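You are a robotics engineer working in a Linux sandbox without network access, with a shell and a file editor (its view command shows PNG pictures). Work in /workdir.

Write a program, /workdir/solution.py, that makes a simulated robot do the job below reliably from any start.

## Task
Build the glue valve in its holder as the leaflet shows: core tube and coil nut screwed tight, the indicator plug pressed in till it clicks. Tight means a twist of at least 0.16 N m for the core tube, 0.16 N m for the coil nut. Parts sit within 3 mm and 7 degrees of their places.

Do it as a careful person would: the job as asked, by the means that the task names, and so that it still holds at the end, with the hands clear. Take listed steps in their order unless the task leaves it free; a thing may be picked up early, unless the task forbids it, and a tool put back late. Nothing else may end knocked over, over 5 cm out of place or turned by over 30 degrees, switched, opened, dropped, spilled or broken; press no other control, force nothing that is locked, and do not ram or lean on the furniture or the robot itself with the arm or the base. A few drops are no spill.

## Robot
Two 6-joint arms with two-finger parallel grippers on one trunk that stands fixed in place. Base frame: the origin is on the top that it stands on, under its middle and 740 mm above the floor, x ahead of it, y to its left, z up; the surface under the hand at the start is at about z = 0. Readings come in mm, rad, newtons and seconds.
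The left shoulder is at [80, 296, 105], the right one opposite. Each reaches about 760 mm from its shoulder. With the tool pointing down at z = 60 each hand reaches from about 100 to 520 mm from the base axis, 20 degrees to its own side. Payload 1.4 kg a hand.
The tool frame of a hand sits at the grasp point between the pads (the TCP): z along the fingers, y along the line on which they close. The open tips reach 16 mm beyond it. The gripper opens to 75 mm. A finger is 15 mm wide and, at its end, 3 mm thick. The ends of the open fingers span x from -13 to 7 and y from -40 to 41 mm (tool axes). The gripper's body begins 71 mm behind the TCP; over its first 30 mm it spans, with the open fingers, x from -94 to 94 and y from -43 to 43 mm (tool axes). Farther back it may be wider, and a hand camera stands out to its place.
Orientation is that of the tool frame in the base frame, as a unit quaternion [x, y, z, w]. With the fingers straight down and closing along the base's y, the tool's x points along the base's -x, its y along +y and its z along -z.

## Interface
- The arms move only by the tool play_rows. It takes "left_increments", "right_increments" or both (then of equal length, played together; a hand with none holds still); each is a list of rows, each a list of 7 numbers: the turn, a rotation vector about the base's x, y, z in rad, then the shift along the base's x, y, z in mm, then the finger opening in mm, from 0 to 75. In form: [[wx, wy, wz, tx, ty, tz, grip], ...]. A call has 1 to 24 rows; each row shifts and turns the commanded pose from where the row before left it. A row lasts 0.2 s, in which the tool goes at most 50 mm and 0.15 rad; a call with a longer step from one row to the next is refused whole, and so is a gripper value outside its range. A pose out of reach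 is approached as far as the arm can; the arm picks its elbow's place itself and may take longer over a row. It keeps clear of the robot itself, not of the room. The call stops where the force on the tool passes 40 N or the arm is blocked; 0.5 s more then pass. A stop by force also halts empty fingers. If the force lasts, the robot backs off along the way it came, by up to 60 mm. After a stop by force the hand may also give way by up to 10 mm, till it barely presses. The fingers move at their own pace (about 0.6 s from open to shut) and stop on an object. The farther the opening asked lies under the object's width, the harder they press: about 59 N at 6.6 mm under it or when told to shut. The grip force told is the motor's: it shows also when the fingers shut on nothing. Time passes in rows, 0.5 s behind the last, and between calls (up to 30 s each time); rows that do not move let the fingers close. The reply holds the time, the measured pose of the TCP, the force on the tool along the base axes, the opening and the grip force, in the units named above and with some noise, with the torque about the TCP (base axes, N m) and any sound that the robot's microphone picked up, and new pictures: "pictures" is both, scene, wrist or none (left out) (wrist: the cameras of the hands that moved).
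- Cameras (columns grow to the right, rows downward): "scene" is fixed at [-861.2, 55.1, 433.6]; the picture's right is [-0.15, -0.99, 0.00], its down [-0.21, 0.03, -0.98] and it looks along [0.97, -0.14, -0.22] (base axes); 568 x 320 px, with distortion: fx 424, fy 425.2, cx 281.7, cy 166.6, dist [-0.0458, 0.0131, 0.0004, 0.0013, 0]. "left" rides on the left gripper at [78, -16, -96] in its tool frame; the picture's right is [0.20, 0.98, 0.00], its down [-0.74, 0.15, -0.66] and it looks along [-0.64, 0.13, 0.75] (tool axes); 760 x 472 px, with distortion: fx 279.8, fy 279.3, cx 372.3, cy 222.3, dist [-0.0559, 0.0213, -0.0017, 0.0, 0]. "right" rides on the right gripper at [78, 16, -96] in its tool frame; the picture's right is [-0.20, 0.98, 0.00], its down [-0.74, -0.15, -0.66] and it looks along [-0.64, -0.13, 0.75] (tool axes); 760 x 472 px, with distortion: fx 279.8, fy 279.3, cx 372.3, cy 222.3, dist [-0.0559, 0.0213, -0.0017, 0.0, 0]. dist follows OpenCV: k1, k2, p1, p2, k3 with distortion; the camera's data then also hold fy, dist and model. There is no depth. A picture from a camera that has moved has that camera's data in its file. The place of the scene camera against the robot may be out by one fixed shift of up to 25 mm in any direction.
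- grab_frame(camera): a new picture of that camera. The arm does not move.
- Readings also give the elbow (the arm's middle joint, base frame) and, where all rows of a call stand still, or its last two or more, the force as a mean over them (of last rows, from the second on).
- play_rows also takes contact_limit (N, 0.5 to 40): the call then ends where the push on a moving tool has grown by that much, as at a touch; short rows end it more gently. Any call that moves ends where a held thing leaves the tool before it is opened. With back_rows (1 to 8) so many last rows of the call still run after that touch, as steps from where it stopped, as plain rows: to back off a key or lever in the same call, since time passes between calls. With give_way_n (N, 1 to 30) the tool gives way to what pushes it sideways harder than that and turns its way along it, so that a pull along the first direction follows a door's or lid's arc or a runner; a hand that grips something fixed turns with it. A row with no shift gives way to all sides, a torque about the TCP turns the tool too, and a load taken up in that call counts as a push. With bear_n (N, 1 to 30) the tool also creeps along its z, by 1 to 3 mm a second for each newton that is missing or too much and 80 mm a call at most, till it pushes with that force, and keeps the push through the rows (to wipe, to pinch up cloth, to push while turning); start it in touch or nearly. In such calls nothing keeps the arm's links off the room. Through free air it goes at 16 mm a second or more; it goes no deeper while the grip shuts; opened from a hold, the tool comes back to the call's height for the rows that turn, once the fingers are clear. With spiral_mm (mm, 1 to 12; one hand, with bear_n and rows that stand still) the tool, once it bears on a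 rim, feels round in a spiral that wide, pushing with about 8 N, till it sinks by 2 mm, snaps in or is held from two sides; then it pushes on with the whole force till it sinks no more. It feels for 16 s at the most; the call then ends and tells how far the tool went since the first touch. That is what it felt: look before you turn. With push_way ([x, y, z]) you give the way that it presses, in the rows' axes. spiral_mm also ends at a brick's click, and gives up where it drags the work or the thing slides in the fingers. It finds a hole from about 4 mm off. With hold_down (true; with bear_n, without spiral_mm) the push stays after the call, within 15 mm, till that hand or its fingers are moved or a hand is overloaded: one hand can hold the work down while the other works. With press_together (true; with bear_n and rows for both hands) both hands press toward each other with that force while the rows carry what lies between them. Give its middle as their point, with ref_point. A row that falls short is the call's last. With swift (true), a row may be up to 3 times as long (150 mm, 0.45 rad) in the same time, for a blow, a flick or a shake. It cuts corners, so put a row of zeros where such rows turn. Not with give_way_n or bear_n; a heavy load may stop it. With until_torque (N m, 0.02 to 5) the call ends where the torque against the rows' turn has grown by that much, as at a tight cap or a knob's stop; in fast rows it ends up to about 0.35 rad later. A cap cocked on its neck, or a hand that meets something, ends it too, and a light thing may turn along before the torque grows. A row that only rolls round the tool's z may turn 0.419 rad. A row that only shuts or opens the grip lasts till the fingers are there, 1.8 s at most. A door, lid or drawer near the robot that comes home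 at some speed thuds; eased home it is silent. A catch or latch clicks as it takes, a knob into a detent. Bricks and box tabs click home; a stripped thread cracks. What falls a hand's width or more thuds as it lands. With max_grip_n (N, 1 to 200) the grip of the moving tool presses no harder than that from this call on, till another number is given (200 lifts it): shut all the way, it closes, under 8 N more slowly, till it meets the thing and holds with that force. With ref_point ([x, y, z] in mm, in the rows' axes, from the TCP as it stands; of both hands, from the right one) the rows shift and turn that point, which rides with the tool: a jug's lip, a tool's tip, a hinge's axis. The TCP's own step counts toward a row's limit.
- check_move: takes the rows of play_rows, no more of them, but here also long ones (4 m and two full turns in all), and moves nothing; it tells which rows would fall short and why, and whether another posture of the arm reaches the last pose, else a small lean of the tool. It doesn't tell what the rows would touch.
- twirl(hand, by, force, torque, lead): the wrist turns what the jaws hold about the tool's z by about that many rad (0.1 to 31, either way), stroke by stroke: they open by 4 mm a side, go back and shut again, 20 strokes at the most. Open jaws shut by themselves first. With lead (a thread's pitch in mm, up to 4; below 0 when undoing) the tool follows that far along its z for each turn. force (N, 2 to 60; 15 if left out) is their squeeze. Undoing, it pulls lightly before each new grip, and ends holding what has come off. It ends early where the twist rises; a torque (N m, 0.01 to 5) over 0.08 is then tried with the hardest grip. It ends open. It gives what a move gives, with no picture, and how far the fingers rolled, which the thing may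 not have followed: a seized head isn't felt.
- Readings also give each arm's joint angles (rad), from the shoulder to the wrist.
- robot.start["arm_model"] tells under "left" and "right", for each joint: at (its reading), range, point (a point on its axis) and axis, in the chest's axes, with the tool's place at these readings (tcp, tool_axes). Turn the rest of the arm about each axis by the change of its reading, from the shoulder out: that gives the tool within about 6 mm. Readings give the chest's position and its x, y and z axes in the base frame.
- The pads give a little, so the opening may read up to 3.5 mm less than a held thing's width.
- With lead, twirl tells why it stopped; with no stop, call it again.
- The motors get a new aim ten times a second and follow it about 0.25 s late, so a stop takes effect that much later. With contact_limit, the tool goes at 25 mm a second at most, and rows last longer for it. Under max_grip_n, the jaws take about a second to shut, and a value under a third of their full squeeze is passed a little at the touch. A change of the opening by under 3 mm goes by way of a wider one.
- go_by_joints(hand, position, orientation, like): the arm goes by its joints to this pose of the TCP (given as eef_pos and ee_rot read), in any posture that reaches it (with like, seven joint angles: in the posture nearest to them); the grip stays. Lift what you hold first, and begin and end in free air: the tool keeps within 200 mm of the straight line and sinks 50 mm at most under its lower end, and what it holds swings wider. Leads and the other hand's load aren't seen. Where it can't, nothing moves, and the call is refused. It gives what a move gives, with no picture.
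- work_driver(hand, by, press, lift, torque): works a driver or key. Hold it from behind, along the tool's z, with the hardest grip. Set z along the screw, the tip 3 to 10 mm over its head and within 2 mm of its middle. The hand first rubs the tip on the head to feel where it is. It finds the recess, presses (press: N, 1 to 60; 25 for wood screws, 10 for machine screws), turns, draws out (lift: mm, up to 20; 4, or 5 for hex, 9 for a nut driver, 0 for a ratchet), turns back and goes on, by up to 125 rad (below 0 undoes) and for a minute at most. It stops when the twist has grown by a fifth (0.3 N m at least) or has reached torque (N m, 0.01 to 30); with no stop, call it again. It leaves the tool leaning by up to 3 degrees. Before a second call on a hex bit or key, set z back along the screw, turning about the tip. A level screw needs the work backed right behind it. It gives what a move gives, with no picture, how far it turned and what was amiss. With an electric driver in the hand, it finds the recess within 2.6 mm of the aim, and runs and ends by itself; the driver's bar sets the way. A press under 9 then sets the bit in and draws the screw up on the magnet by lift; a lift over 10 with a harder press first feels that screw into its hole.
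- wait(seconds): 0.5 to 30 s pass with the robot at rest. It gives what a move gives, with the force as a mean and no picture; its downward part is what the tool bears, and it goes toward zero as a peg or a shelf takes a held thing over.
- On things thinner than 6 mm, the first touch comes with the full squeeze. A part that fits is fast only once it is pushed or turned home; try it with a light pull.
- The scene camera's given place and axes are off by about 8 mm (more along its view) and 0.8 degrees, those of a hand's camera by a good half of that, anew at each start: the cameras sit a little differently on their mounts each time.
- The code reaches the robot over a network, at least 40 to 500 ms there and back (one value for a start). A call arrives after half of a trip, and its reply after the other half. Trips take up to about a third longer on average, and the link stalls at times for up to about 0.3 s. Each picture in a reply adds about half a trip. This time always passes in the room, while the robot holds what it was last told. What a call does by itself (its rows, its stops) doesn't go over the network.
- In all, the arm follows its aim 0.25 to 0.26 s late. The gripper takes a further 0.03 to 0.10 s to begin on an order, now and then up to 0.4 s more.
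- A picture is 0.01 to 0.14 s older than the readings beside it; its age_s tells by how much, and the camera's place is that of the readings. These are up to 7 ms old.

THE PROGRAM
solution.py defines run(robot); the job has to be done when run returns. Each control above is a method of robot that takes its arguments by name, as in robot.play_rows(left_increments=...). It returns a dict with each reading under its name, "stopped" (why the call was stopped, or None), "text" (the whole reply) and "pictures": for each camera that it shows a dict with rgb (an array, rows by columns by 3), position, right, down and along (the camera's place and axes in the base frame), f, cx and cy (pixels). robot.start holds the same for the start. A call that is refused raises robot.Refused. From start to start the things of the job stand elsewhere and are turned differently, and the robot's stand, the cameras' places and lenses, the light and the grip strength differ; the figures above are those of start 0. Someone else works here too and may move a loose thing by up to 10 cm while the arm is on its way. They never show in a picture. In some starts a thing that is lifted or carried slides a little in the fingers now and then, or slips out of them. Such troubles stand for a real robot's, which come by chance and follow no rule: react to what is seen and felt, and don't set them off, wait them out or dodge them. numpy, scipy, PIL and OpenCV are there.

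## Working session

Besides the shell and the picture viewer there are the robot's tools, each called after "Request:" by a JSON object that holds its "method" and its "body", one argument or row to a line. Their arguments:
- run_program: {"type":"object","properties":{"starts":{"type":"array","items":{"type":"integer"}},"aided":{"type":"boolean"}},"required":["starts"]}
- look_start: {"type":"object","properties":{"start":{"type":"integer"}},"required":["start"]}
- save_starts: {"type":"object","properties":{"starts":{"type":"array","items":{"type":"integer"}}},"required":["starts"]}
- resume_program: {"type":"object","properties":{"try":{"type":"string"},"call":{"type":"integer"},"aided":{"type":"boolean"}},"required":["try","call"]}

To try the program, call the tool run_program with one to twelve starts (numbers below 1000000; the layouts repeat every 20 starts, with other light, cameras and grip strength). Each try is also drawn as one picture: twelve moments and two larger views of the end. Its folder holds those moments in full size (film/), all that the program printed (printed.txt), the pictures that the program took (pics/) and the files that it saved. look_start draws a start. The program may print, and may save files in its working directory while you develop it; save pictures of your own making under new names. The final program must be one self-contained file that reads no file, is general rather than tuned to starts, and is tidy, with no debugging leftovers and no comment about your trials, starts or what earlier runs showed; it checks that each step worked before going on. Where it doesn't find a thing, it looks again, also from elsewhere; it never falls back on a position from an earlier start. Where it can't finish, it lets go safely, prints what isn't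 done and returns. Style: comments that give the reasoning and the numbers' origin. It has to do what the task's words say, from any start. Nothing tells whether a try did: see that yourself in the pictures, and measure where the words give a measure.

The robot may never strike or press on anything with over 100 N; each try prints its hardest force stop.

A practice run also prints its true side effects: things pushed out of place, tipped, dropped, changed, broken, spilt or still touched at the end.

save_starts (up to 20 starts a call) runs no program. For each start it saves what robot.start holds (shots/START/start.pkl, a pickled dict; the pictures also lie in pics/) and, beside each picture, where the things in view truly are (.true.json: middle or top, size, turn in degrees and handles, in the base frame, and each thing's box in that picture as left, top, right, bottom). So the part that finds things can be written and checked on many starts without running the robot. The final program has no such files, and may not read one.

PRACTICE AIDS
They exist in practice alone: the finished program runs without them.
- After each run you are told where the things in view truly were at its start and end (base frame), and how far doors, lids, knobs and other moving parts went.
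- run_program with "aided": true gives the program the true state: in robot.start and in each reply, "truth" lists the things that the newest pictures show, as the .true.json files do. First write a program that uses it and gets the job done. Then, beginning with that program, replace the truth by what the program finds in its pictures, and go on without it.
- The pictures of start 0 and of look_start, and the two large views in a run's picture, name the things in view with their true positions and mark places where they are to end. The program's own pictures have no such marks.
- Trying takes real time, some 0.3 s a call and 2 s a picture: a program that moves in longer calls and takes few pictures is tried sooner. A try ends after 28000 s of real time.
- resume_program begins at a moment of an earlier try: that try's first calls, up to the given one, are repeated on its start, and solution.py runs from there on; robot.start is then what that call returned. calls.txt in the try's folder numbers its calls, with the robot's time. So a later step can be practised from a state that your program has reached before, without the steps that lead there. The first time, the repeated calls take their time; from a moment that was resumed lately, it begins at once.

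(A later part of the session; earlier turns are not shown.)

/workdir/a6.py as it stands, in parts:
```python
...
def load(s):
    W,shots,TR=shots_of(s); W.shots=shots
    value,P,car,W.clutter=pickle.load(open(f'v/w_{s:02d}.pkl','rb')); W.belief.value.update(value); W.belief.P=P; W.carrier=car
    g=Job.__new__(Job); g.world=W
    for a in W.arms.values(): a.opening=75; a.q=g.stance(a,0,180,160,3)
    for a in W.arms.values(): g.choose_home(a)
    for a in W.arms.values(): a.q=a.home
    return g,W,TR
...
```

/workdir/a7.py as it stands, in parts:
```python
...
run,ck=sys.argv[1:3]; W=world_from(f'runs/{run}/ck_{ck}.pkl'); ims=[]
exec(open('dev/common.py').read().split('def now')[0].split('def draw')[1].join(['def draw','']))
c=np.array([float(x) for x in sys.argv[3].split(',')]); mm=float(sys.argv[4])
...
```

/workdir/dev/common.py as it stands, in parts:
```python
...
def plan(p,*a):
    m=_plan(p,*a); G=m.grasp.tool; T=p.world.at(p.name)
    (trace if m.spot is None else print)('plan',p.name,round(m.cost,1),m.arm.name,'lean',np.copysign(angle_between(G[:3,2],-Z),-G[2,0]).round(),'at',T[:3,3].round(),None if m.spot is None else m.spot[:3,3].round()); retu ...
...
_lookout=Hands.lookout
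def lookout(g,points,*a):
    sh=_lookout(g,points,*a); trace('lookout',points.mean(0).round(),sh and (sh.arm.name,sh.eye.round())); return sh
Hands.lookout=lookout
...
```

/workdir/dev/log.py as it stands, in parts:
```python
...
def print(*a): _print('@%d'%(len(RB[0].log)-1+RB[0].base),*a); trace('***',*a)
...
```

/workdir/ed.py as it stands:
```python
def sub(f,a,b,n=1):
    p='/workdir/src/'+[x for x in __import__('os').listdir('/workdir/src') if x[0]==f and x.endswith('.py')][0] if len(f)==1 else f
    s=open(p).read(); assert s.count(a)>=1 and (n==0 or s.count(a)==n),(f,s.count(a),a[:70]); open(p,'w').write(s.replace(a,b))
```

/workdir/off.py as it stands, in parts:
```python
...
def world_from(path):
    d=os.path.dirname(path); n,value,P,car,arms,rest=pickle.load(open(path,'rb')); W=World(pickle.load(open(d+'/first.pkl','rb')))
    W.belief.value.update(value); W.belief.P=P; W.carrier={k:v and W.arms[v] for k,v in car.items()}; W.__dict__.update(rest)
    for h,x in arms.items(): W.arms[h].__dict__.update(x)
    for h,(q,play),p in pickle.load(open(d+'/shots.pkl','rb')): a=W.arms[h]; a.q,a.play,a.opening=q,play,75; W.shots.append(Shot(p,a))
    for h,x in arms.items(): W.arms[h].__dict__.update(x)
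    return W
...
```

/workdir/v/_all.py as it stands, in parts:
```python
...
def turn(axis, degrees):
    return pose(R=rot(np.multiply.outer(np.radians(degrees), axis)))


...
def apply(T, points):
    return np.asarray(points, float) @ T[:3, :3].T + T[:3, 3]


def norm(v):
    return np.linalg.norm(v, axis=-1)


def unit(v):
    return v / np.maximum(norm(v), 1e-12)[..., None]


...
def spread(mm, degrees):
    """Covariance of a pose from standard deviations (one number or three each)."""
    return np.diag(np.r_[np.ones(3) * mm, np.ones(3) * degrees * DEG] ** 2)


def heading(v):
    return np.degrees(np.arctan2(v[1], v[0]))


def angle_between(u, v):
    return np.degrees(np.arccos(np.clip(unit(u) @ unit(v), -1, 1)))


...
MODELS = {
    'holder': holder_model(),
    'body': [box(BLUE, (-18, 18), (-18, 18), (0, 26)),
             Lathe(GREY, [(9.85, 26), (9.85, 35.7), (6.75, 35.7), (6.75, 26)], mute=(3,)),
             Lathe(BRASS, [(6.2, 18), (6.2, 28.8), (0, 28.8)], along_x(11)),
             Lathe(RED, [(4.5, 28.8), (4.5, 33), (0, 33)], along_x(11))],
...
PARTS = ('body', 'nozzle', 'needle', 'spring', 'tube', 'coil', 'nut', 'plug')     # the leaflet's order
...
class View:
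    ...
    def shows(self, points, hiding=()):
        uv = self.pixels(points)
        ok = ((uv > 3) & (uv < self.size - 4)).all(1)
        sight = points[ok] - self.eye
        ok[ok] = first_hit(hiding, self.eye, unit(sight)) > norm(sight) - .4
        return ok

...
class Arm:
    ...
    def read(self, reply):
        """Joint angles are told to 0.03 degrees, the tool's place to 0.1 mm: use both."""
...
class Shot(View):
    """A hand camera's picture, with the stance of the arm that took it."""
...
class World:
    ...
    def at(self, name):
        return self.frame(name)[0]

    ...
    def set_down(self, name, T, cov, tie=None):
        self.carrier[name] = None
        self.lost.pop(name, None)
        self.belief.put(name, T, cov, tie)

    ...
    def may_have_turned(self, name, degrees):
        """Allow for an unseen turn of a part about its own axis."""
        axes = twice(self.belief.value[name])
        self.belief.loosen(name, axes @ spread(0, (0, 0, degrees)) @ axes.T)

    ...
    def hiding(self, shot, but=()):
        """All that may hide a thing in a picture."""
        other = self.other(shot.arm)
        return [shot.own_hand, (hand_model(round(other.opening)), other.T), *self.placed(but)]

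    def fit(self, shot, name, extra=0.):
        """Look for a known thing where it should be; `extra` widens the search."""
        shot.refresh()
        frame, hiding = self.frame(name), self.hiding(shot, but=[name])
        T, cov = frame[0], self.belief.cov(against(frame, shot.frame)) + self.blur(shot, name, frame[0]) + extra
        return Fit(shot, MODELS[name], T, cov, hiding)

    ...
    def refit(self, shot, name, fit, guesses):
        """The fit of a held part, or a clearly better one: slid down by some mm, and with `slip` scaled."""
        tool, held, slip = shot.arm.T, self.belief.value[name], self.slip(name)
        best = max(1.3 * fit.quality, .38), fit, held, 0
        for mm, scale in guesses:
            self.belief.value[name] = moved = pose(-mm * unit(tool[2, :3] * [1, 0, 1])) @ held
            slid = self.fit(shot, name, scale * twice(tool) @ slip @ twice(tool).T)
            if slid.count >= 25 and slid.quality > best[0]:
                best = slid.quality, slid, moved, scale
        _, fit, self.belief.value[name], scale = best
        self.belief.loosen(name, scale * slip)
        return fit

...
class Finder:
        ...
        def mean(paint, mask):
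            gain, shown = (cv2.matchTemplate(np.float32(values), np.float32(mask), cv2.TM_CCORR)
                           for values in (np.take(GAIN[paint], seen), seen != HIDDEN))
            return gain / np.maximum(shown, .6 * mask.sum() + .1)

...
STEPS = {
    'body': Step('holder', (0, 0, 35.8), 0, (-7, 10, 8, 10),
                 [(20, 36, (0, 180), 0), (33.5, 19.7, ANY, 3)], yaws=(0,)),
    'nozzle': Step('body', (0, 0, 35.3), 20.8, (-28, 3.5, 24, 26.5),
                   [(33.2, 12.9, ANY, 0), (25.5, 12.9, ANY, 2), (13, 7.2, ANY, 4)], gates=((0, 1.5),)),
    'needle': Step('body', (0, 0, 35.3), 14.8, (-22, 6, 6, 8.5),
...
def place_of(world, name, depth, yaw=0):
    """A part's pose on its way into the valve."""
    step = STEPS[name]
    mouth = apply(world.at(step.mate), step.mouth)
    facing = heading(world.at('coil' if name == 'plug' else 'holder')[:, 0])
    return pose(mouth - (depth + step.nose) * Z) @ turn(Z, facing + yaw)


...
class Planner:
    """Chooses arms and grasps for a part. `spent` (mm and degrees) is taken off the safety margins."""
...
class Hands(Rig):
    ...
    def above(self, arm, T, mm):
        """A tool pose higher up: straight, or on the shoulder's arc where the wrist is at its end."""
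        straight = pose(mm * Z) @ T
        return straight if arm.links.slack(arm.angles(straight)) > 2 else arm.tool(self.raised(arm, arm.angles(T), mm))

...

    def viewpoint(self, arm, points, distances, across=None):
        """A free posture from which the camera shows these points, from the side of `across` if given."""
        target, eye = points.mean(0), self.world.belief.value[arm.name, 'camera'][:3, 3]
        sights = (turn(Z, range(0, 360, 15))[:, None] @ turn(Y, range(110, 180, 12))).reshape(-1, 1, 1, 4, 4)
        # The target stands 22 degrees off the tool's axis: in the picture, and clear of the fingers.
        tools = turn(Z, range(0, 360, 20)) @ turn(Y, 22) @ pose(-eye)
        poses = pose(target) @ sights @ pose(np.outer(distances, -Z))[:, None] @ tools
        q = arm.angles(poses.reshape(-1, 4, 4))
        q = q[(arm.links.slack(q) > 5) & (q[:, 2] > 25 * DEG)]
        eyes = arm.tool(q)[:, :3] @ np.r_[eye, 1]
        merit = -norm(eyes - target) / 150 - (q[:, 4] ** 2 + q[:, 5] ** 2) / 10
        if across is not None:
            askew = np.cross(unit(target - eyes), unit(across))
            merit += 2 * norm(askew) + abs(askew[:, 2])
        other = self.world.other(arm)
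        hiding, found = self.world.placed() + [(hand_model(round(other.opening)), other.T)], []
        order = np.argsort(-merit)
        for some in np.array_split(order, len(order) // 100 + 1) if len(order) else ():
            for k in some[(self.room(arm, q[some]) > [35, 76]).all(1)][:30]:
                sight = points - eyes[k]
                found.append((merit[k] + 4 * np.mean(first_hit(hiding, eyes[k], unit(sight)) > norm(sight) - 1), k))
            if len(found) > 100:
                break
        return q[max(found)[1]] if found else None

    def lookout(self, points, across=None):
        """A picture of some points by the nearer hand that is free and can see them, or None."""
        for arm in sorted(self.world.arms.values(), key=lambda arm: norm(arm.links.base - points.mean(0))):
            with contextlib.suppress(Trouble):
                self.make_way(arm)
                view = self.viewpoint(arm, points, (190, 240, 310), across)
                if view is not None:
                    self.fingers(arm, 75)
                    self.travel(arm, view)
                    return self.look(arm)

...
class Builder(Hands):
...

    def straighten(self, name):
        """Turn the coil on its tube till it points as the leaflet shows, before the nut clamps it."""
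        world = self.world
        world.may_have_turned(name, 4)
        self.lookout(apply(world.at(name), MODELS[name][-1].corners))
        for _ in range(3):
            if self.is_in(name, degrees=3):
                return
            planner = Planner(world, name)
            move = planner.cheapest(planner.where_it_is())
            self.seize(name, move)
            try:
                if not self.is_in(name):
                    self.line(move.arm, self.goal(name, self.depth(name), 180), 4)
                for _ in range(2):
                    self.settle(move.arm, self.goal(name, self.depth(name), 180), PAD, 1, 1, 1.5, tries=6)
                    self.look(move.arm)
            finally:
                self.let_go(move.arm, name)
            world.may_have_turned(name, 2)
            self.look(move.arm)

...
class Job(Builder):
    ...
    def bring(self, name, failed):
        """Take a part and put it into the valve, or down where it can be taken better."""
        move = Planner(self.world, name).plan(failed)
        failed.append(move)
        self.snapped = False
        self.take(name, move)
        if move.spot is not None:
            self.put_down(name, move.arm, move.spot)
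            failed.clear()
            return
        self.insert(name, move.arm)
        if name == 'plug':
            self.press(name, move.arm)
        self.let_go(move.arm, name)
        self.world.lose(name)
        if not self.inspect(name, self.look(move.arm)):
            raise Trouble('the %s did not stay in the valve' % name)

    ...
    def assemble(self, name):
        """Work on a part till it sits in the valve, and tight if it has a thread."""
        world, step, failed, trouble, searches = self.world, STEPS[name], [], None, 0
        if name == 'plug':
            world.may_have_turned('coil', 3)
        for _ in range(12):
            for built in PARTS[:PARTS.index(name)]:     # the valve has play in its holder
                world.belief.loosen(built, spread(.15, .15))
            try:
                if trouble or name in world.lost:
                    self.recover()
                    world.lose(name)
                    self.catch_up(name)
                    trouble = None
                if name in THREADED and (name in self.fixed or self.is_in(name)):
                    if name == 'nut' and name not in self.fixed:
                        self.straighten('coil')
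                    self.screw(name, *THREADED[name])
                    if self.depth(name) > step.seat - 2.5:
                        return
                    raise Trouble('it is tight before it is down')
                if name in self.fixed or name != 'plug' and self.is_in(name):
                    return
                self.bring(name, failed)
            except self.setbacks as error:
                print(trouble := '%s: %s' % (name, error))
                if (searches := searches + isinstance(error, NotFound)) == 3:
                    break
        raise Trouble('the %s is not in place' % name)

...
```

```bash
cd /workdir && cat > a28.py <<'EOF'
from off import *
from multiprocessing import Pool
def one(d):
    cv2.setNumThreads(1); R=[]; rng=np.random.default_rng(1)
    if not os.path.exists(d+'/ck_plug.pkl') or not os.path.exists(d+'/log.pkl'): return R
    L=pickle.load(open(d+'/log.pkl','rb')); W=world_from(f'{d}/ck_plug.pkl'); P0=W.belief.P.copy(); done=[]
    for n,e in enumerate(L):
        if 'world' not in e or e['world'][5] not in('nut','plug'): continue
        v,car,camT,tool,text,_=e['world']; t=[x['yaw'] for x in e['rep']['truth'] if x['name']=='round coil']
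        if not t or car.get('coil',1) or 'plug' in car and norm((v['plug']-v['coil'])[:2,3])<60 and not car['plug']: continue
        T=v['coil']; hole=apply(T,(33,0,26)); s=(camT[:3,3]-hole)@T[:3,:3]
        if norm(s)>330 or any(norm(s-o)<25 for o in done): continue
        done.append(s)
        W.carrier={k:c and W.arms[c] for k,c in car.items()}; h,=e['rep']['pictures']; arm=W.arms[h]
        for x in L[n-3:n+1]:
            for a in W.arms.values(): a.read(x['rep'])
        pic=e['rep']['pictures'][h]; W.belief.value.update(v); shot=Shot({**pic,'rgb':cv2.imdecode(pic['rgb'],1)},arm); errs=[]
        if not shot.shows(hole[None]+[0,0,.3],W.hiding(shot))[0]: continue
        for dy in(-4,4):
            W.belief.value.update(v); W.belief.P=P0.copy(); W.belief.value['coil']=T@turn(Z,t[0]+180+dy-heading(T[:,0])); W.may_have_turned('coil',4)
            f=W.fit(shot,'coil'); errs.append((heading(f.T[:,0])-t[0])%360-180)
        R.append((norm(s),90-angle_between(s,Z),abs(heading(s)),*errs,bool(car.get('plug'))))
    return R
if __name__=='__main__':
    R=np.array(sum(Pool(2).map(one,sorted(glob.glob('runs/046_*')+glob.glob('runs/038_*')),1),[])); pickle.dump(R,open('v/r28.pkl','wb'))
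    for lo,hi in((0,30),(30,45),(45,60),(60,90)):
        for a,b in((0,45),(45,100),(100,181)):
            for dl,dh in((0,190),(190,330)):
                m=(R[:,1]>=lo)&(R[:,1]<hi)&(R[:,2]>=a)&(R[:,2]<b)&(R[:,0]>=dl)&(R[:,0]<dh); E=R[m,3:5].ravel()
                if len(E): print('elev',lo,hi,'az',a,b,'dist',dl,'n',len(E),'median %.1f'%np.median(E),'bad>2: %.2f'%np.mean(abs(E-np.median(R[:,3:5]))>2))
EOF
time python3 a28.py
```

```text
elev 0 30 az 0 45 dist 0 n 10 median -1.7 bad>2: 0.40
elev 0 30 az 0 45 dist 190 n 22 median -0.2 bad>2: 0.27
elev 0 30 az 45 100 dist 0 n 6 median 0.5 bad>2: 0.17
elev 0 30 az 45 100 dist 190 n 12 median 1.5 bad>2: 0.25
elev 0 30 az 100 181 dist 0 n 2 median -0.7 bad>2: 0.00
elev 0 30 az 100 181 dist 190 n 18 median -2.1 bad>2: 0.72
elev 30 45 az 0 45 dist 0 n 6 median -1.3 bad>2: 0.17
elev 30 45 az 0 45 dist 190 n 4 median 0.4 bad>2: 0.00
elev 30 45 az 45 100 dist 0 n 8 median -0.1 bad>2: 0.00
elev 30 45 az 45 100 dist 190 n 4 median -1.1 bad>2: 0.00
elev 30 45 az 100 181 dist 0 n 18 median 0.4 bad>2: 0.11
elev 30 45 az 100 181 dist 190 n 4 median 0.3 bad>2: 0.25
elev 45 60 az 0 45 dist 0 n 18 median 0.1 bad>2: 0.22
elev 45 60 az 45 100 dist 0 n 18 median 0.8 bad>2: 0.28
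elev 45 60 az 45 100 dist 190 n 6 median 0.3 bad>2: 0.00
elev 45 60 az 100 181 dist 0 n 20 median 0.6 bad>2: 0.05
elev 45 60 az 100 181 dist 190 n 8 median -0.0 bad>2: 0.25
elev 60 90 az 0 45 dist 0 n 14 median 0.3 bad>2: 0.00
elev 60 90 az 45 100 dist 0 n 10 median -0.2 bad>2: 0.00
elev 60 90 az 100 181 dist 0 n 8 median 0.7 bad>2: 0.00
real	0m23.139s
user	0m38.906s
sys	0m3.128s
```

```bash
cd /workdir && python3 - <<'EOF'
from ed import *
sub('l','''    def viewpoint(self, arm, points, distances, across=None):
        """A free posture from which the camera shows these points, from the side of `across` if given."""
''','''    def viewpoint(self, arm, points, distances, across=None, steep=False):
        """A free posture from which the camera shows these points: across a direction, or steeply from above."""
''')
sub('l','''        merit = -norm(eyes - target) / 150 - (q[:, 4] ** 2 + q[:, 5] ** 2) / 10
''','''        merit = 8 * steep * unit(target - eyes)[:, 2] ** 2 - norm(eyes - target) / 150 - norm(q[:, 4:]) ** 2 / 10
''')
sub('l','def lookout(self, points, across=None):','def lookout(self, points, across=None, steep=False):')
sub('l','(190, 240, 310), across)','(190, 240, 310), across, steep)')
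sub('m','''    def straighten(self, name):
        """Turn the coil on its tube till it points as the leaflet shows, before the nut clamps it."""
        world = self.world
        world.may_have_turned(name, 4)
        self.lookout(apply(world.at(name), MODELS[name][-1].corners))
''','''    def sight_socket(self):
        """See anew how the coil is turned. Its socket is black on black, and shows to a degree only from above."""
        self.world.may_have_turned('coil', 4)
        self.lookout(apply(self.world.at('coil'), MODELS['coil'][-1].corners), steep=True)

    def straighten(self):
        """Turn the coil on its tube till it points as the leaflet shows, before the nut clamps it."""
        world, name = self.world, 'coil'
        self.sight_socket()
''')
sub('n',"self.straighten('coil')","self.straighten()")
sub('n','''        if name == 'plug':
            world.may_have_turned('coil', 3)
        for _ in range(12):''','''        for _ in range(12):''')
sub('n','''        move = Planner(self.world, name).plan(failed)
''','''        if name == 'plug':                          # the nut may have taken the coil along
            self.sight_socket()
        move = Planner(self.world, name).plan(failed)
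''')
sub('g','''        """The fit of a held part, or a clearly better one: slid down by some mm, and with `slip` scaled."""
        tool, held, slip = shot.arm.T, self.belief.value[name], self.slip(name)
        best = max(1.3 * fit.quality, .38), fit, held, 0
''','''        """The fit of a held part, or a clearly better one: slid down by some mm, and with `slip` scaled.

        Edges behind the part can lend a wrong fit up to 1.2 / sqrt(count) more quality.
        """
        tool, held, slip = shot.arm.T, self.belief.value[name], self.slip(name)
        best = max(1.3 * fit.quality, fit.quality + 1.4 / np.sqrt(max(fit.count, 25)), .38), fit, held, 0
''')
sub('g','''            if slid.count >= 25 and slid.quality > best[0]:
                best = slid.quality, slid, moved, scale
''','''            merit = slid.quality - max(slid.surprise - 2, 0) / 20
            if slid.count >= 25 and merit > best[0]:
                best = merit, slid, moved, scale
''')
sub('dev/common.py','''def lookout(g,points,*a):
    sh=_lookout(g,points,*a);''','''def lookout(g,points,*a,**k):
    sh=_lookout(g,points,*a,**k);''')
EOF
cat > a29.py <<'EOF'
from a6 import *
def two(s):
    cv2.setNumThreads(1); g,W,TR=load(s)
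    for n in PARTS[:-1]: W.set_down(n,place_of(W,n,STEPS[n].seat,(STEPS[n].yaws or (0,))[0]),spread(1,1))
    p=apply(W.at('coil'),MODELS['coil'][-1].corners); out=str(s)
    for arm in sorted(W.arms.values(), key=lambda arm: norm(arm.links.base - p.mean(0))):
        q=g.viewpoint(arm,p,(190,240,310),None,True)
        if q is None: out+=' none'; continue
        e=apply(arm.tool(q),W.belief.value[arm.name,'camera'][:3,3])-p.mean(0); out+=f' | {arm.name} d {norm(e):.0f} elev {90-angle_between(e,Z):.0f} az {heading(e@W.at("coil")[:3,:3]):.0f}'
    print(out,flush=True)
Pool(2).map(two,range(20),1)
EOF
python3 a29.py
```

```text
1 | right d 190 elev 80 az 90 | left d 190 elev 80 az 45
0 | right d 190 elev 80 az 43 | left d 190 elev 80 az -2
3 | left d 190 elev 80 az 30 | right d 190 elev 80 az 120
2 | left d 190 elev 80 az 89 | right d 190 elev 80 az 149
5 | left d 190 elev 80 az 15 | right d 190 elev 80 az 165
4 | right d 190 elev 80 az 106 | left d 190 elev 80 az 61
6 | right d 190 elev 80 az 90 | left d 190 elev 80 az 15
7 | left d 190 elev 80 az 73 | right d 190 elev 80 az 118
8 | left d 190 elev 80 az 60 | right d 240 elev 80 az 135
9 | right d 190 elev 80 az 104 | left d 190 elev 80 az 44
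10 | left d 190 elev 80 az 74 | right d 190 elev 80 az 149
11 | right d 190 elev 80 az 90 | left d 190 elev 80 az 45
12 | right d 190 elev 80 az 92 | left d 190 elev 80 az -13
13 | left d 190 elev 80 az 60 | right d 190 elev 80 az 105
14 | right d 190 elev 80 az 121 | left d 190 elev 80 az 76
15 | left d 190 elev 80 az 47 | right d 190 elev 80 az 122
16 | left d 190 elev 80 az 75 | right d 190 elev 80 az 105
17 | left d 190 elev 80 az 30 | right d 190 elev 80 az 135
18 | left d 190 elev 80 az 92 | right d 190 elev 80 az 92
19 | left d 190 elev 80 az 47 | right d 190 elev 80 az 122
```

```bash
cd /workdir; ls; wc -l src/*.py; cat b.sh; cat mk.py; cat ed.py
```

```text
a1.py
a10.py
a11.py
a12.py
a13.py
a14.py
a15.py
a16.py
a17.py
a18.py
a19.py
a2.py
a20.py
a21.py
a22.py
a23.py
a24.py
a25.py
a26.py
a27.py
a28.py
a29.py
a3.py
a4.py
a5.py
a6.py
a7.py
a8.py
a9.py
b.sh
dev
ed.py
ld.py
lib.py
m.sh
mk.py
mont.py
obs.py
off.py
pics
rp.py
runs
shapes.py
shots
solution.py
src
start0
t1.py
t10.py
t11.py
t2.py
t3.py
t4.py
t5.py
t6.py
t7.py
t8.py
t9.py
tab.py
tidy1.py
trace.txt
u1.py
u10.py
u11.py
u12.py
u13.py
u14.py
u15.py
u16.py
u2.py
u3.py
u4.py
u5.py
u6.py
u7.py
u8.py
u9.py
v
w1.py
w2.py
w3.py
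w4.py
w5.py
w6.py
w7.py
w8.py
w9.py
x1.py
x2.py
x3.py
x4.py
x5.py
x6.py
y1.py
y2.py
y3.py
y4.py
y5.py
y6.py
y7.py
z1.py
z2.py
z3.py
z4.py
z5.py
z6.py
z7.py
z8.py
   114 src/a_head.py
   116 src/b_solids.py
    91 src/c_models.py
   152 src/d_view.py
    76 src/e_links.py
   141 src/f_belief.py
   278 src/g_world.py
   203 src/h_find.py
    79 src/i_room.py
   194 src/j_motion.py
   245 src/k_plan.py
   180 src/l_handle.py
   288 src/m_build.py
   144 src/n_task.py
  2301 total
cd /workdir; python3 mk.py dev/log.py dev/common.py dev/${1:-e2}.py
import glob,sys
def source(skip=()):
    return ''.join(open(f).read() for f in sorted(glob.glob('/workdir/src/[a-z]_*.py')) if f.split('/')[-1][0] not in skip)
if __name__=='__main__':
    s=source()
    for f in sys.argv[1:]: s+='\n\n'+open(f).read()
    compile(s,'solution.py','exec'); open('/workdir/solution.py','w').write(s); print(s.count('\n'),'lines')
def sub(f,a,b,n=1):
    p='/workdir/src/'+[x for x in __import__('os').listdir('/workdir/src') if x[0]==f and x.endswith('.py')][0] if len(f)==1 else f
    s=open(p).read(); assert s.count(a)>=1 and (n==0 or s.count(a)==n),(f,s.count(a),a[:70]); open(p,'w').write(s.replace(a,b))
```

```bash
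cd /workdir; cat src/k_plan.py
```

```text
# ---------------------------------------------------------------- where parts go, and how to hold them

class Step:
    """How a part goes in: its nose (a height on it) enters at the mouth (a point) of its mate.

    Depths count down from there; they follow from the parts' sizes.
      clear    it passes over what is built so far
      gates    pairs: it has to be lined up, and it is through
      lead     the hand has to bring it this far
      enough   seen this deep, it is past any catch, or on its thread
      seat     it ends
    A grip is: the height of the pads on it, its width there, directions, and how poor a hold that is.
    `yaws` are its allowed turns against the mate, if it is not round; `squeeze` is in N.
    """

    def __init__(self, mate, mouth, nose, depths, grips, yaws=None, squeeze=30, gates=((0, 2.5),)):
        self.mate, self.mouth, self.nose = mate, mouth, nose
        self.clear, self.lead, self.enough, self.seat = depths
        self.grips, self.yaws, self.squeeze, self.gates = grips, yaws, squeeze, gates


ANY = range(0, 360, 10)
BESIDE_SOCKET = (*range(-20, 21, 10), *range(150, 211, 10))     # farther round, a closing finger turns the coil
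STEPS = {
    'body': Step('holder', (0, 0, 35.8), 0, (-7, 10, 8, 10),
                 [(20, 36, (0, 180), 0), (33.5, 19.7, ANY, 3)], yaws=(0,)),
    'nozzle': Step('body', (0, 0, 35.3), 20.8, (-28, 3.5, 24, 26.5),
                   [(33.2, 12.9, ANY, 0), (25.5, 12.9, ANY, 2), (13, 7.2, ANY, 4)], gates=((0, 1.5),)),
    'needle': Step('body', (0, 0, 35.3), 14.8, (-22, 6, 6, 8.5),
                   [(30, 12.6, ANY, 0), (20, 12.6, ANY, 3)]),
    'spring': Step('needle', (0, 0, 48), 0, (-8, 6, 4.5, 8),
                   [(15.3, 12, ANY, 0), (8, 12, ANY, 3)], squeeze=15),
    'tube': Step('body', (0, 0, 35.7), 0, (-42, 6.5, 4.5, 9.7),
                 [(28, 18, ANY, 0)], gates=((-24, -20), (0, 2.5))),         # over the spring, then over the collar
    'coil': Step('tube', (0, 0, 50), 0, (-22, 36, 33, 36),
                 [(20, 35.8, BESIDE_SOCKET, 0), (34.5, 35.8, ANY, 4)], yaws=(180,)),
    'nut': Step('tube', (0, 0, 65), 0, (-7, 6, 4, 14),
                [(11, 26.2, ANY, 0), (7, 26.2, ANY, 3)]),
    'plug': Step('coil', (33.3, 0, 26), 0, (-17, 8, 5.5, 8),
                 [(22, 17.8, (0, 180), 0), (27, 21.6, (90, 270), 3)], yaws=(0, 180)),
}


def place_of(world, name, depth, yaw=0):
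    """A part's pose on its way into the valve."""
    step = STEPS[name]
    mouth = apply(world.at(step.mate), step.mouth)
    facing = heading(world.at('coil' if name == 'plug' else 'holder')[:, 0])
    return pose(mouth - (depth + step.nose) * Z) @ turn(Z, facing + yaw)


def depth_of(world, name):
    return place_of(world, name, 0)[2, 3] - world.at(name)[2, 3]


def at_valve(world, name):
    """Whether a part is on, in or over its place."""
    return norm((world.last_seen(name) - place_of(world, name, 0))[:2, 3]) < 15


def lifted(T, heights):
    """Poses (..., 4, 4) raised by each of some heights: (..., n, 4, 4)."""
    return pose(np.outer(heights, Z)) @ T[..., None, :, :]


@functools.lru_cache
def grasps_of(name):
    """All ways to hold a part, as a table.

    `tool` is the tool's pose in the part's frame. Grasps of one `kind` (the index of their first row)
    differ only by a turn about the part's axis. A thin part that lies is held by the very ends of the
    pads (`back`), and one that has rolled against something, as a last resort, from end to end.
    """
    rows, part = [], [(MODELS[name], np.eye(4))]
    for height, width, directions, poor in STEPS[name].grips:
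        for lean, back in itertools.product(np.arange(-150, 151, 7.5), (0, 2, 3.5) if width < 14 else (0, 2)):
            if not back or 40 < abs(lean) < 140:
                tools = pose(height * Z) @ turn(Z, directions) @ turn(Y, 180 - lean) @ pose(-PAD - back * Z)
                free = gap_to(part, moved_balls(tools, hand_balls(width + 2))) > .5
                # The hand may come 4 mm too deep; a finger should not then land on the part.
                risky = gap_to(part, moved_balls(tools @ pose(4 * Z), hand_balls(width + 12))) < .5
                kind = len(rows)
                rows += [(tools[k], width, kind, poor + back / 2 + 8 * risky[k]) for k in np.flatnonzero(free)]
    length = 2 * middle_of(name)[0][2]
    for way in (90, -90) if length < 60 else ():
        kind, tools = len(rows), pose(length / 2 * Z) @ turn(Z, ANY) @ turn(X, way) @ pose(-PAD - 2 * Z)
        rows += [(tool, length, kind, 25) for tool in tools]
    return np.rec.array(rows, [('tool', float, (4, 4)), ('width', float), ('kind', int), ('poor', float)])


Move = collections.namedtuple('Move', 'cost arm grasp spot')       # spot None: into the valve


class Planner:
    """Chooses arms and grasps for a part. `spent` (mm and degrees) is taken off the safety margins."""

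    def __init__(self, world, name, spent=0):
        self.world, self.name, self.step, self.grasps, self.spent = world, name, STEPS[name], grasps_of(name), spent
        self.things, self.arms = world.placed(but=[name]), list(world.arms.values())

    def cost(self, arm, poses, openings):
        """How poorly an arm can run through each row of tool poses; infinite if it can't.

        The margins are what the arm may stray: 3 degrees to the joints' limits, 1 mm at the
        fingertips, which the camera watches, and 5 mm for the rest. The elbow stays bent by 30 degrees.
        """
        q = arm.angles(poses)
        slack = np.minimum(arm.links.slack(q), np.nan_to_num(q[..., 2]) / DEG - 30).min(1)
        ok = (slack + self.spent > 3.5) & (abs(np.diff(q, axis=1)).max((1, 2)) < 1)
        cost = np.full(len(poses), np.inf)
        if ok.any():
            balls = moved_balls(poses[ok], hand_balls(np.broadcast_to(openings, ok.shape)[ok, None]))
            tips = balls[:, :, FINGERTIP]
            rest = np.concatenate([balls[:, :, ~FINGERTIP], link_balls(arm, q[ok])[:, :, 3:]], 2)
            gap, floor = gap_to(self.things, tips).min(1), height_of(tips).min(1)
            other = self.world.other(arm)
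            wide = np.min([gap_to(self.things, rest), height_of(rest)], (0, 2))
            wide = np.minimum(wide, gap_to_arm(other, other.home, rest[:, 0]) + 5)
            reach = norm(poses[ok, 0, :2, 3] - arm.links.base[:2])
            posture = norm(np.c_[q[ok, 0, 4:] / DEG / [60, 100], np.maximum(reach - 400, 0) / 100]) ** 2
            margins = np.c_[slack[ok] - 3, gap - 1, floor - .7, wide - 5] + self.spent
            with np.errstate(divide='ignore'):
                tight = [4, 1.5, 1, 10] / np.maximum(margins, 0)
            # What looks like clutter may be the floor beyond the bench's edge, so it only weighs heavily.
            cost[ok] = posture + tight.sum(1) + 25 * (self.world.gap_to_clutter(rest[:, 0]) < 10)
        return cost

    def on_bench(self, arm, T, among=True):
        """The cost of each grasp for taking the part from a pose, or for leaving it there."""
        tools = T @ self.grasps.tool
        ok = among & (abs(tools[:, 2, 1]) < .08) & (tools[:, 2, 2] < -.5)       # pads upright, hand from above
        cost = np.full(len(tools), np.inf)
        if ok.any():
            cost[ok] = self.cost(arm, lifted(tools[ok], (0, 14, 30)), self.grasps.width[ok] + 12)
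        return cost + self.grasps.poor + 6 * (1 + tools[:, 2, 2])

    def in_valve(self, arm, tools, widths):
        """The cost of leading the part in with these tool poses (in the frame of its place)."""
        low = place_of(self.world, self.name, self.step.lead) @ tools
        ok = low[:, 2, 2] < -.3
        cost = np.full(len(tools), np.inf)
        cost[ok] = self.cost(arm, lifted(low[ok], np.linspace(0, self.step.lead - self.step.clear, 3)),
                             np.broadcast_to(widths, ok.shape)[ok] + 6)
        # A camera that looks from above tells best how far the part is off to the side.
        sight = low[:, :3, :3] @ unit(PAD - arm.belief.value[arm.name, 'camera'][:3, 3])
        return cost + 4 * (1 - sight[:, 2] ** 2) + 2 * (1 + low[:, 2, 2])

    def to_valve(self, arm):
        """The cost of each grasp at the valve, with the part turned as suits it best."""
        costs = np.min([self.in_valve(arm, turn(Z, yaw) @ self.grasps.tool, self.grasps.width)
                        for yaw in self.step.yaws or (0,)], 0)
        return costs[self.twins(costs)]

    def twins(self, costs):
        """A round part looks the same in all grasps of a kind: for each grasp, the cheapest of those."""
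        if self.name not in ROUND:
            return np.arange(len(costs))
        return np.lexsort((costs, self.grasps.kind))[self.grasps.kind]

    def best_yaw(self, arm):
        """How to turn the part in the valve, as it sits in the hand now."""
        yaws = np.array(self.step.yaws or range(0, 360, 5))
        costs = self.in_valve(arm, turn(Z, yaws) @ inv(self.world.belief.value[self.name]), arm.opening)
        return yaws[costs.argmin()] if np.isfinite(costs.min()) else None

    def strokes(self, height, width):
        """The arm, and tool poses in the part's frame, that turn it farthest clockwise in one go.

        With the hand upright the wrist's roll does that; far from the shoulder the hand has to lean.
        """
        place, options = place_of(self.world, self.name, self.step.seat), []
        for arm, lean in itertools.product(self.arms, np.arange(-45, 46, 7.5)):
            tools = pose(height * Z) @ turn(Z, range(720, 0, -6)) @ turn(Y, 180 - lean) @ pose(-PAD)
            fine = np.tile(self.cost(arm, lifted(place @ tools[:60], (0, 10)), width + 14) < 6, 2)
            smooth = abs(np.diff(arm.angles(place @ tools), axis=0)).max(1) < .25
            runs = np.split(np.arange(120), np.flatnonzero(~(fine[:-1] & fine[1:] & smooth)) + 1)
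            run = max(runs, key=len)
            options.append((len(run) - abs(lean) / 4, arm, tools[run]))
        _, arm, tools = max(options, key=lambda option: option[0] - 99 * (len(option[2]) < 8))
        if len(tools) < 8:
            raise Trouble('neither hand has room to turn the %s' % self.name)
        return arm, tools

    def cheapest(self, costs):
        a, k = np.unravel_index(np.argmin(costs), np.shape(costs))
        return Move(costs[a][k], self.arms[a], self.grasps[k], None)

    def where_it_is(self):
        """For each arm and grasp, the cost of taking the part."""
        costs = np.array([self.on_bench(arm, self.world.at(self.name)) for arm in self.arms])
        if np.isinf(costs.min()):
            raise Trouble('neither hand can take the %s where it is' % self.name)
        return costs

    def plan(self, avoid=()):
        """The next move: into the valve, or first to a spot on the bench from where that goes well."""
        self.world.respin(self.name, Z)
        T, arms, here = self.world.at(self.name), self.arms, self.where_it_is()
        for move in avoid:                          # what has failed is tried again only if nothing else is left
            here[arms.index(move.arm), norm((self.grasps.tool - move.grasp.tool)[:, :3, :3]).max(1) < .4] += 3
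        there = np.array([self.to_valve(arm) for arm in arms])
        moves = [self.cheapest(here + there)]
        if moves[0].cost > there.min() + 9 or np.isinf(there.min()):
            for spot in self.spots([R for R in self.safe_ways() if R[2, 2] > T[2, 2] - .5] or self.safe_ways()):
                onward = min((self.on_bench(arm, spot, c < there.min() + 4) + c).min() for arm, c in zip(arms, there))
                if np.isinf(onward) and T[2, 2] > -.7 and len(moves) + np.isfinite(moves[0].cost) > 1:
                    continue
                for arm, take in zip(arms, here):
                    leave = self.on_bench(arm, spot, take[self.twins(take)] < here.min() + 4)
                    twins = self.twins(leave)
                    costs = take + leave[twins]
                    if np.isfinite(costs[k := costs.argmin()]):
                        moves.append(Move(3 + costs[k] / 3 + min(onward, 60 - 20 * spot[2, 2]), arm, self.grasps[k],
                                          spot @ self.grasps.tool[twins[k]] @ inv(self.grasps.tool[k])))
        move = min(moves, key=lambda move: move.cost)
        if np.isinf(move.cost):
            raise Trouble('neither hand can bring the %s into the valve' % self.name)
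        return move

    def safe_ways(self):
        """The stances to leave the part in: not upside down, and the nozzle not on its tip."""
        return [R for R in ways_to_rest(self.name) if -.5 < R[2, 2] < (.5 if self.name == 'nozzle' else 2)]

    def spots(self, turns):
        """Poses for the part on free bench before the robot, in one of these stances."""
        chance = self.world.chance
        spots = chance.uniform((190, -330), (430, 330), (1500, 2))      # where the hands reach pointing down
        bare = (self.world.wood_at(spots[:, None] + np.mgrid[-40:41:10, -40:41:10].reshape(2, -1).T) > -.3).all(1)
        free = gap_to(self.things, spots[:, None] @ np.eye(2, 4) + [0, 0, 10, 0], 100) > 60
        count = 30 if self.name in ROUND and turns[-1][2, 2] > .9 else 250      # standing, it has no turn to choose
        return [resting(self.name, turn(Z, chance.uniform(0, 360)) @ chance.choice(turns), spot)
                for spot in spots[bare & free][:count]]

    def spot_for(self, arm):
        """Where to leave the part as the hand holds it now: at rest if that can be, else as it is turned."""
        self.world.respin(self.name, -arm.T[:3, 2])
        held = self.world.belief.value[self.name]
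        for R in *self.safe_ways(), pose(R=self.world.at(self.name)[:3, :3]):
            spots = np.array(self.spots([R]))
            costs = self.cost(arm, lifted(spots @ inv(held), (1, 14, 30)), arm.opening + 9)
            if np.isfinite(costs.min()):
                return spots[costs.argmin()]
        raise Trouble('no place to put the %s down' % self.name)
```

```bash
cd /workdir; cat src/l_handle.py
```

```text
# ---------------------------------------------------------------- taking and leaving parts

class Hands(Rig):
    """Looking, taking and putting down."""

    @staticmethod
    def stance(arm, inward, reach, height, pitch):
        """A posture with the tool in the arm's own plane; `inward` and `pitch` in degrees."""
        swivel = turn(Z, -inward * np.sign(arm.links.base[1]))
        return arm.angles(pose((*arm.links.base[:2], height)) @ swivel @ pose(reach * X) @ turn(Y, 180 - pitch))

    def choose_home(self, arm):
        """Where an idle arm waits: swung outward, as far as the wall allows."""
        homes = np.array([self.stance(arm, -outward, 180, 160, 3) for outward in range(0, 61, 10)])
        arm.home = homes[np.cumprod(self.room(arm, homes[1:])[:, 0] > 30).sum()]

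    def park(self, arm):
        if norm(arm.q - arm.home) > .1:
            self.travel(arm, arm.home)

    def make_way(self, arm):
        """Park the other arm; if this one bars its way, this one first."""
        try:
            self.park(self.world.other(arm))
        except Trouble:
            self.park(arm)
            self.park(self.world.other(arm))

    def raised(self, arm, q, mm):
        """A posture with the tool higher by leaning the shoulder back, and no other joint moved."""
        return q - np.multiply.outer(mm, [0, 1, 0, 0, 0, 0]) / -arm.links.jacobian(q)[2, 1]

    def sink(self, arm, mm):
        """Lower (or raise) the tool with the shoulder alone: the other joints stick, so it does not stray."""
        self.follow(arm, self.raised(arm, arm.q, -np.linspace(0, mm, int(abs(mm)) + 2)[1:]))

    def above(self, arm, T, mm):
        """A tool pose higher up: straight, or on the shoulder's arc where the wrist is at its end."""
        straight = pose(mm * Z) @ T
        return straight if arm.links.slack(arm.angles(straight)) > 2 else arm.tool(self.raised(arm, arm.angles(T), mm))

    def lift(self, arm, mm):
        """Go up; a held part that is in the valve comes out of it all the way."""
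        held = self.held_by(arm)
        if held and at_valve(self.world, held):
            mm = max(mm, depth_of(self.world, held) - STEPS[held].clear + 3)
        self.line(arm, self.above(arm, arm.T, mm), 4)

    def overhead(self, arm, T):
        """A posture over a tool pose, with the hand and its load clear of any loose part."""
        q = arm.angles(self.above(arm, T, 30))
        return self.raised(arm, q, max(0, 76 - self.room(arm, q[None])[0, 1]))

    def viewpoint(self, arm, points, distances, across=None, steep=False):
        """A free posture from which the camera shows these points: across a direction, or steeply from above."""
        target, eye = points.mean(0), self.world.belief.value[arm.name, 'camera'][:3, 3]
        sights = (turn(Z, range(0, 360, 15))[:, None] @ turn(Y, range(110, 180, 12))).reshape(-1, 1, 1, 4, 4)
        # The target stands 22 degrees off the tool's axis: in the picture, and clear of the fingers.
        tools = turn(Z, range(0, 360, 20)) @ turn(Y, 22) @ pose(-eye)
        poses = pose(target) @ sights @ pose(np.outer(distances, -Z))[:, None] @ tools
        q = arm.angles(poses.reshape(-1, 4, 4))
        q = q[(arm.links.slack(q) > 5) & (q[:, 2] > 25 * DEG)]
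        eyes = arm.tool(q)[:, :3] @ np.r_[eye, 1]
        merit = 8 * steep * unit(target - eyes)[:, 2] ** 2 - norm(eyes - target) / 150 - norm(q[:, 4:]) ** 2 / 10
        if across is not None:
            askew = np.cross(unit(target - eyes), unit(across))
            merit += 2 * norm(askew) + abs(askew[:, 2])
        other = self.world.other(arm)
        hiding, found = self.world.placed() + [(hand_model(round(other.opening)), other.T)], []
        order = np.argsort(-merit)
        for some in np.array_split(order, len(order) // 100 + 1) if len(order) else ():
            for k in some[(self.room(arm, q[some]) > [35, 76]).all(1)][:30]:
                sight = points - eyes[k]
                found.append((merit[k] + 4 * np.mean(first_hit(hiding, eyes[k], unit(sight)) > norm(sight) - 1), k))
            if len(found) > 100:
                break
        return q[max(found)[1]] if found else None

    def lookout(self, points, across=None, steep=False):
        """A picture of some points by the nearer hand that is free and can see them, or None."""
        for arm in sorted(self.world.arms.values(), key=lambda arm: norm(arm.links.base - points.mean(0))):
            with contextlib.suppress(Trouble):
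                self.make_way(arm)
                view = self.viewpoint(arm, points, (190, 240, 310), across, steep)
                if view is not None:
                    self.fingers(arm, 75)
                    self.travel(arm, view)
                    return self.look(arm)

    def find(self, name, near, within, shots, looks=16):
        """Look for a thing, from ever new places, till two pictures agree on it."""
        world, shots, checks = self.world, list(shots), 0
        spots = near + np.mgrid[-1:1:11j, -1:1:11j].T.reshape(-1, 2) * within
        spots = np.insert(spots[(norm(spots - near) <= within) & (spots[:, 0] > 100)], 2, 10, 1)
        spots = spots[gap_to(world.placed(but=MODELS.keys() - {'leaflet'}), np.insert(spots, 3, 0, 1)[:, None]) > 20]
        order = norm(spots[:, :2] - near) / within
        for _ in range(looks):
            finder = Finder(world, name, shots, near, within)
            sighting = finder.best()
            if sighting and sighting.views > 1 and (sighting.usual or checks):
                return finder.accept(sighting)
            if sighting and (checks := checks + 1) % 3:
                points = apply(sighting.T, part_points(name)[:, :3])
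                shot = self.lookout(points, points.mean(0) - shots[-1].eye)
            else:
                # Next is the spot that pictures have shown least, the nearer ones first.
                seen = sum((label_at(finder.paints[shot], shot.pixels(spots[None]))[0] != HIDDEN)
                           * (250 / norm(spots - shot.eye)) ** 2 for shot in shots)
                k = (seen + order).argmin()
                order[k] += 2
                shot = self.lookout(spots[k] + 25 * np.array([X, -X, Y, -Y]))
            shots += [shot] * bool(shot)
        raise NotFound('the %s is not to be found' % name)

    def expect(self, arm, name, least=.35):
        """Look whether a part, and any other loose thing in view, is where it should be."""
        world, shot = self.world, self.look(arm)
        fit = shot.seen.get(name)
        missing = [other for other in LOOSE if other != name and other in world.carrier and world.is_gone(shot, other)]
        for other in missing:
            world.lose(other)
        if missing or fit and (fit.quality < least or fit.surprise > 5):       # no fit: a known thing hides it
            raise Trouble('the %s is not seen where it was' % (missing + [name])[0])

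    def reach(self, arm, goal, look):
        """Bring the open fingers down to the pose goal(), with a look() at each stage."""
        self.travel(arm, self.overhead(arm, goal()))
        look(.35)
        self.line(arm, self.above(arm, goal(), 30))
        self.settle(arm, self.above(arm, goal(), 30), PAD, 2.5, 3, 6)
        self.line(arm, self.above(arm, goal(), 14), 5)
        look(.3)
        self.settle(arm, self.above(arm, goal(), 14), PAD, 1.2, 1.5, 4)
        self.line(arm, pose(2 * Z) @ goal(), 4)
        self.settle(arm, goal(), PAD, .7, 1.5, .7)
        look(.22)
        self.settle(arm, goal(), PAD, .7, 1.5, .7)

    def seize(self, name, move):
        """Shut the fingers on a part. The pads give, so the opening reads up to 3.5 mm under its width."""
        world, arm, grasp = self.world, move.arm, move.grasp
        self.make_way(arm)
        self.fingers(arm, grasp.width + 12)
        middle = carry(-world.at(name)[:3, :3] @ middle_of(name)[0])
        world.belief.loosen(name, middle @ spread((2, 2, 0), (0, 0, 6.1)) @ middle.T)     # it may have been nudged
        self.reach(arm, lambda: world.at(name) @ grasp.tool, lambda least: self.expect(arm, name, least))
        self.fingers(arm, 0, STEPS[name].squeeze)
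        if not -4 < arm.opening - grasp.width < 2:
            raise Trouble('the fingers closed to %.0f mm on the %s' % (arm.opening, name))
        world.grasped(name, arm)
        self.look(arm)

    def take(self, name, move):
        self.seize(name, move)
        self.lift(move.arm, 30)
        self.expect(move.arm, name, .3)

    def let_go(self, arm, name):
        """Open the fingers a little and lift them clear."""
        self.play(arm, [arm.q])
        self.world.attach(name, None)
        self.fingers(arm, arm.opening + 9)
        self.lift(arm, 24)

    def put_down(self, name, arm, spot):
        """Aimed 1 mm into the bench, the part touches it before it is let go."""
        world = self.world
        goal = lambda height: pose(height * Z) @ spot @ inv(world.belief.value[name])
        self.make_way(arm)
        self.travel(arm, self.overhead(arm, goal(0)))
        self.line(arm, goal(12))
        self.look(arm)
        self.settle(arm, goal(8), PAD, 3, 1, 4)
        self.line(arm, goal(-1), 3)
        self.look(arm)
        self.let_go(arm, name)
        world.belief.loosen(name, spread((2, 2, 1), 2))
        self.look(arm)
```

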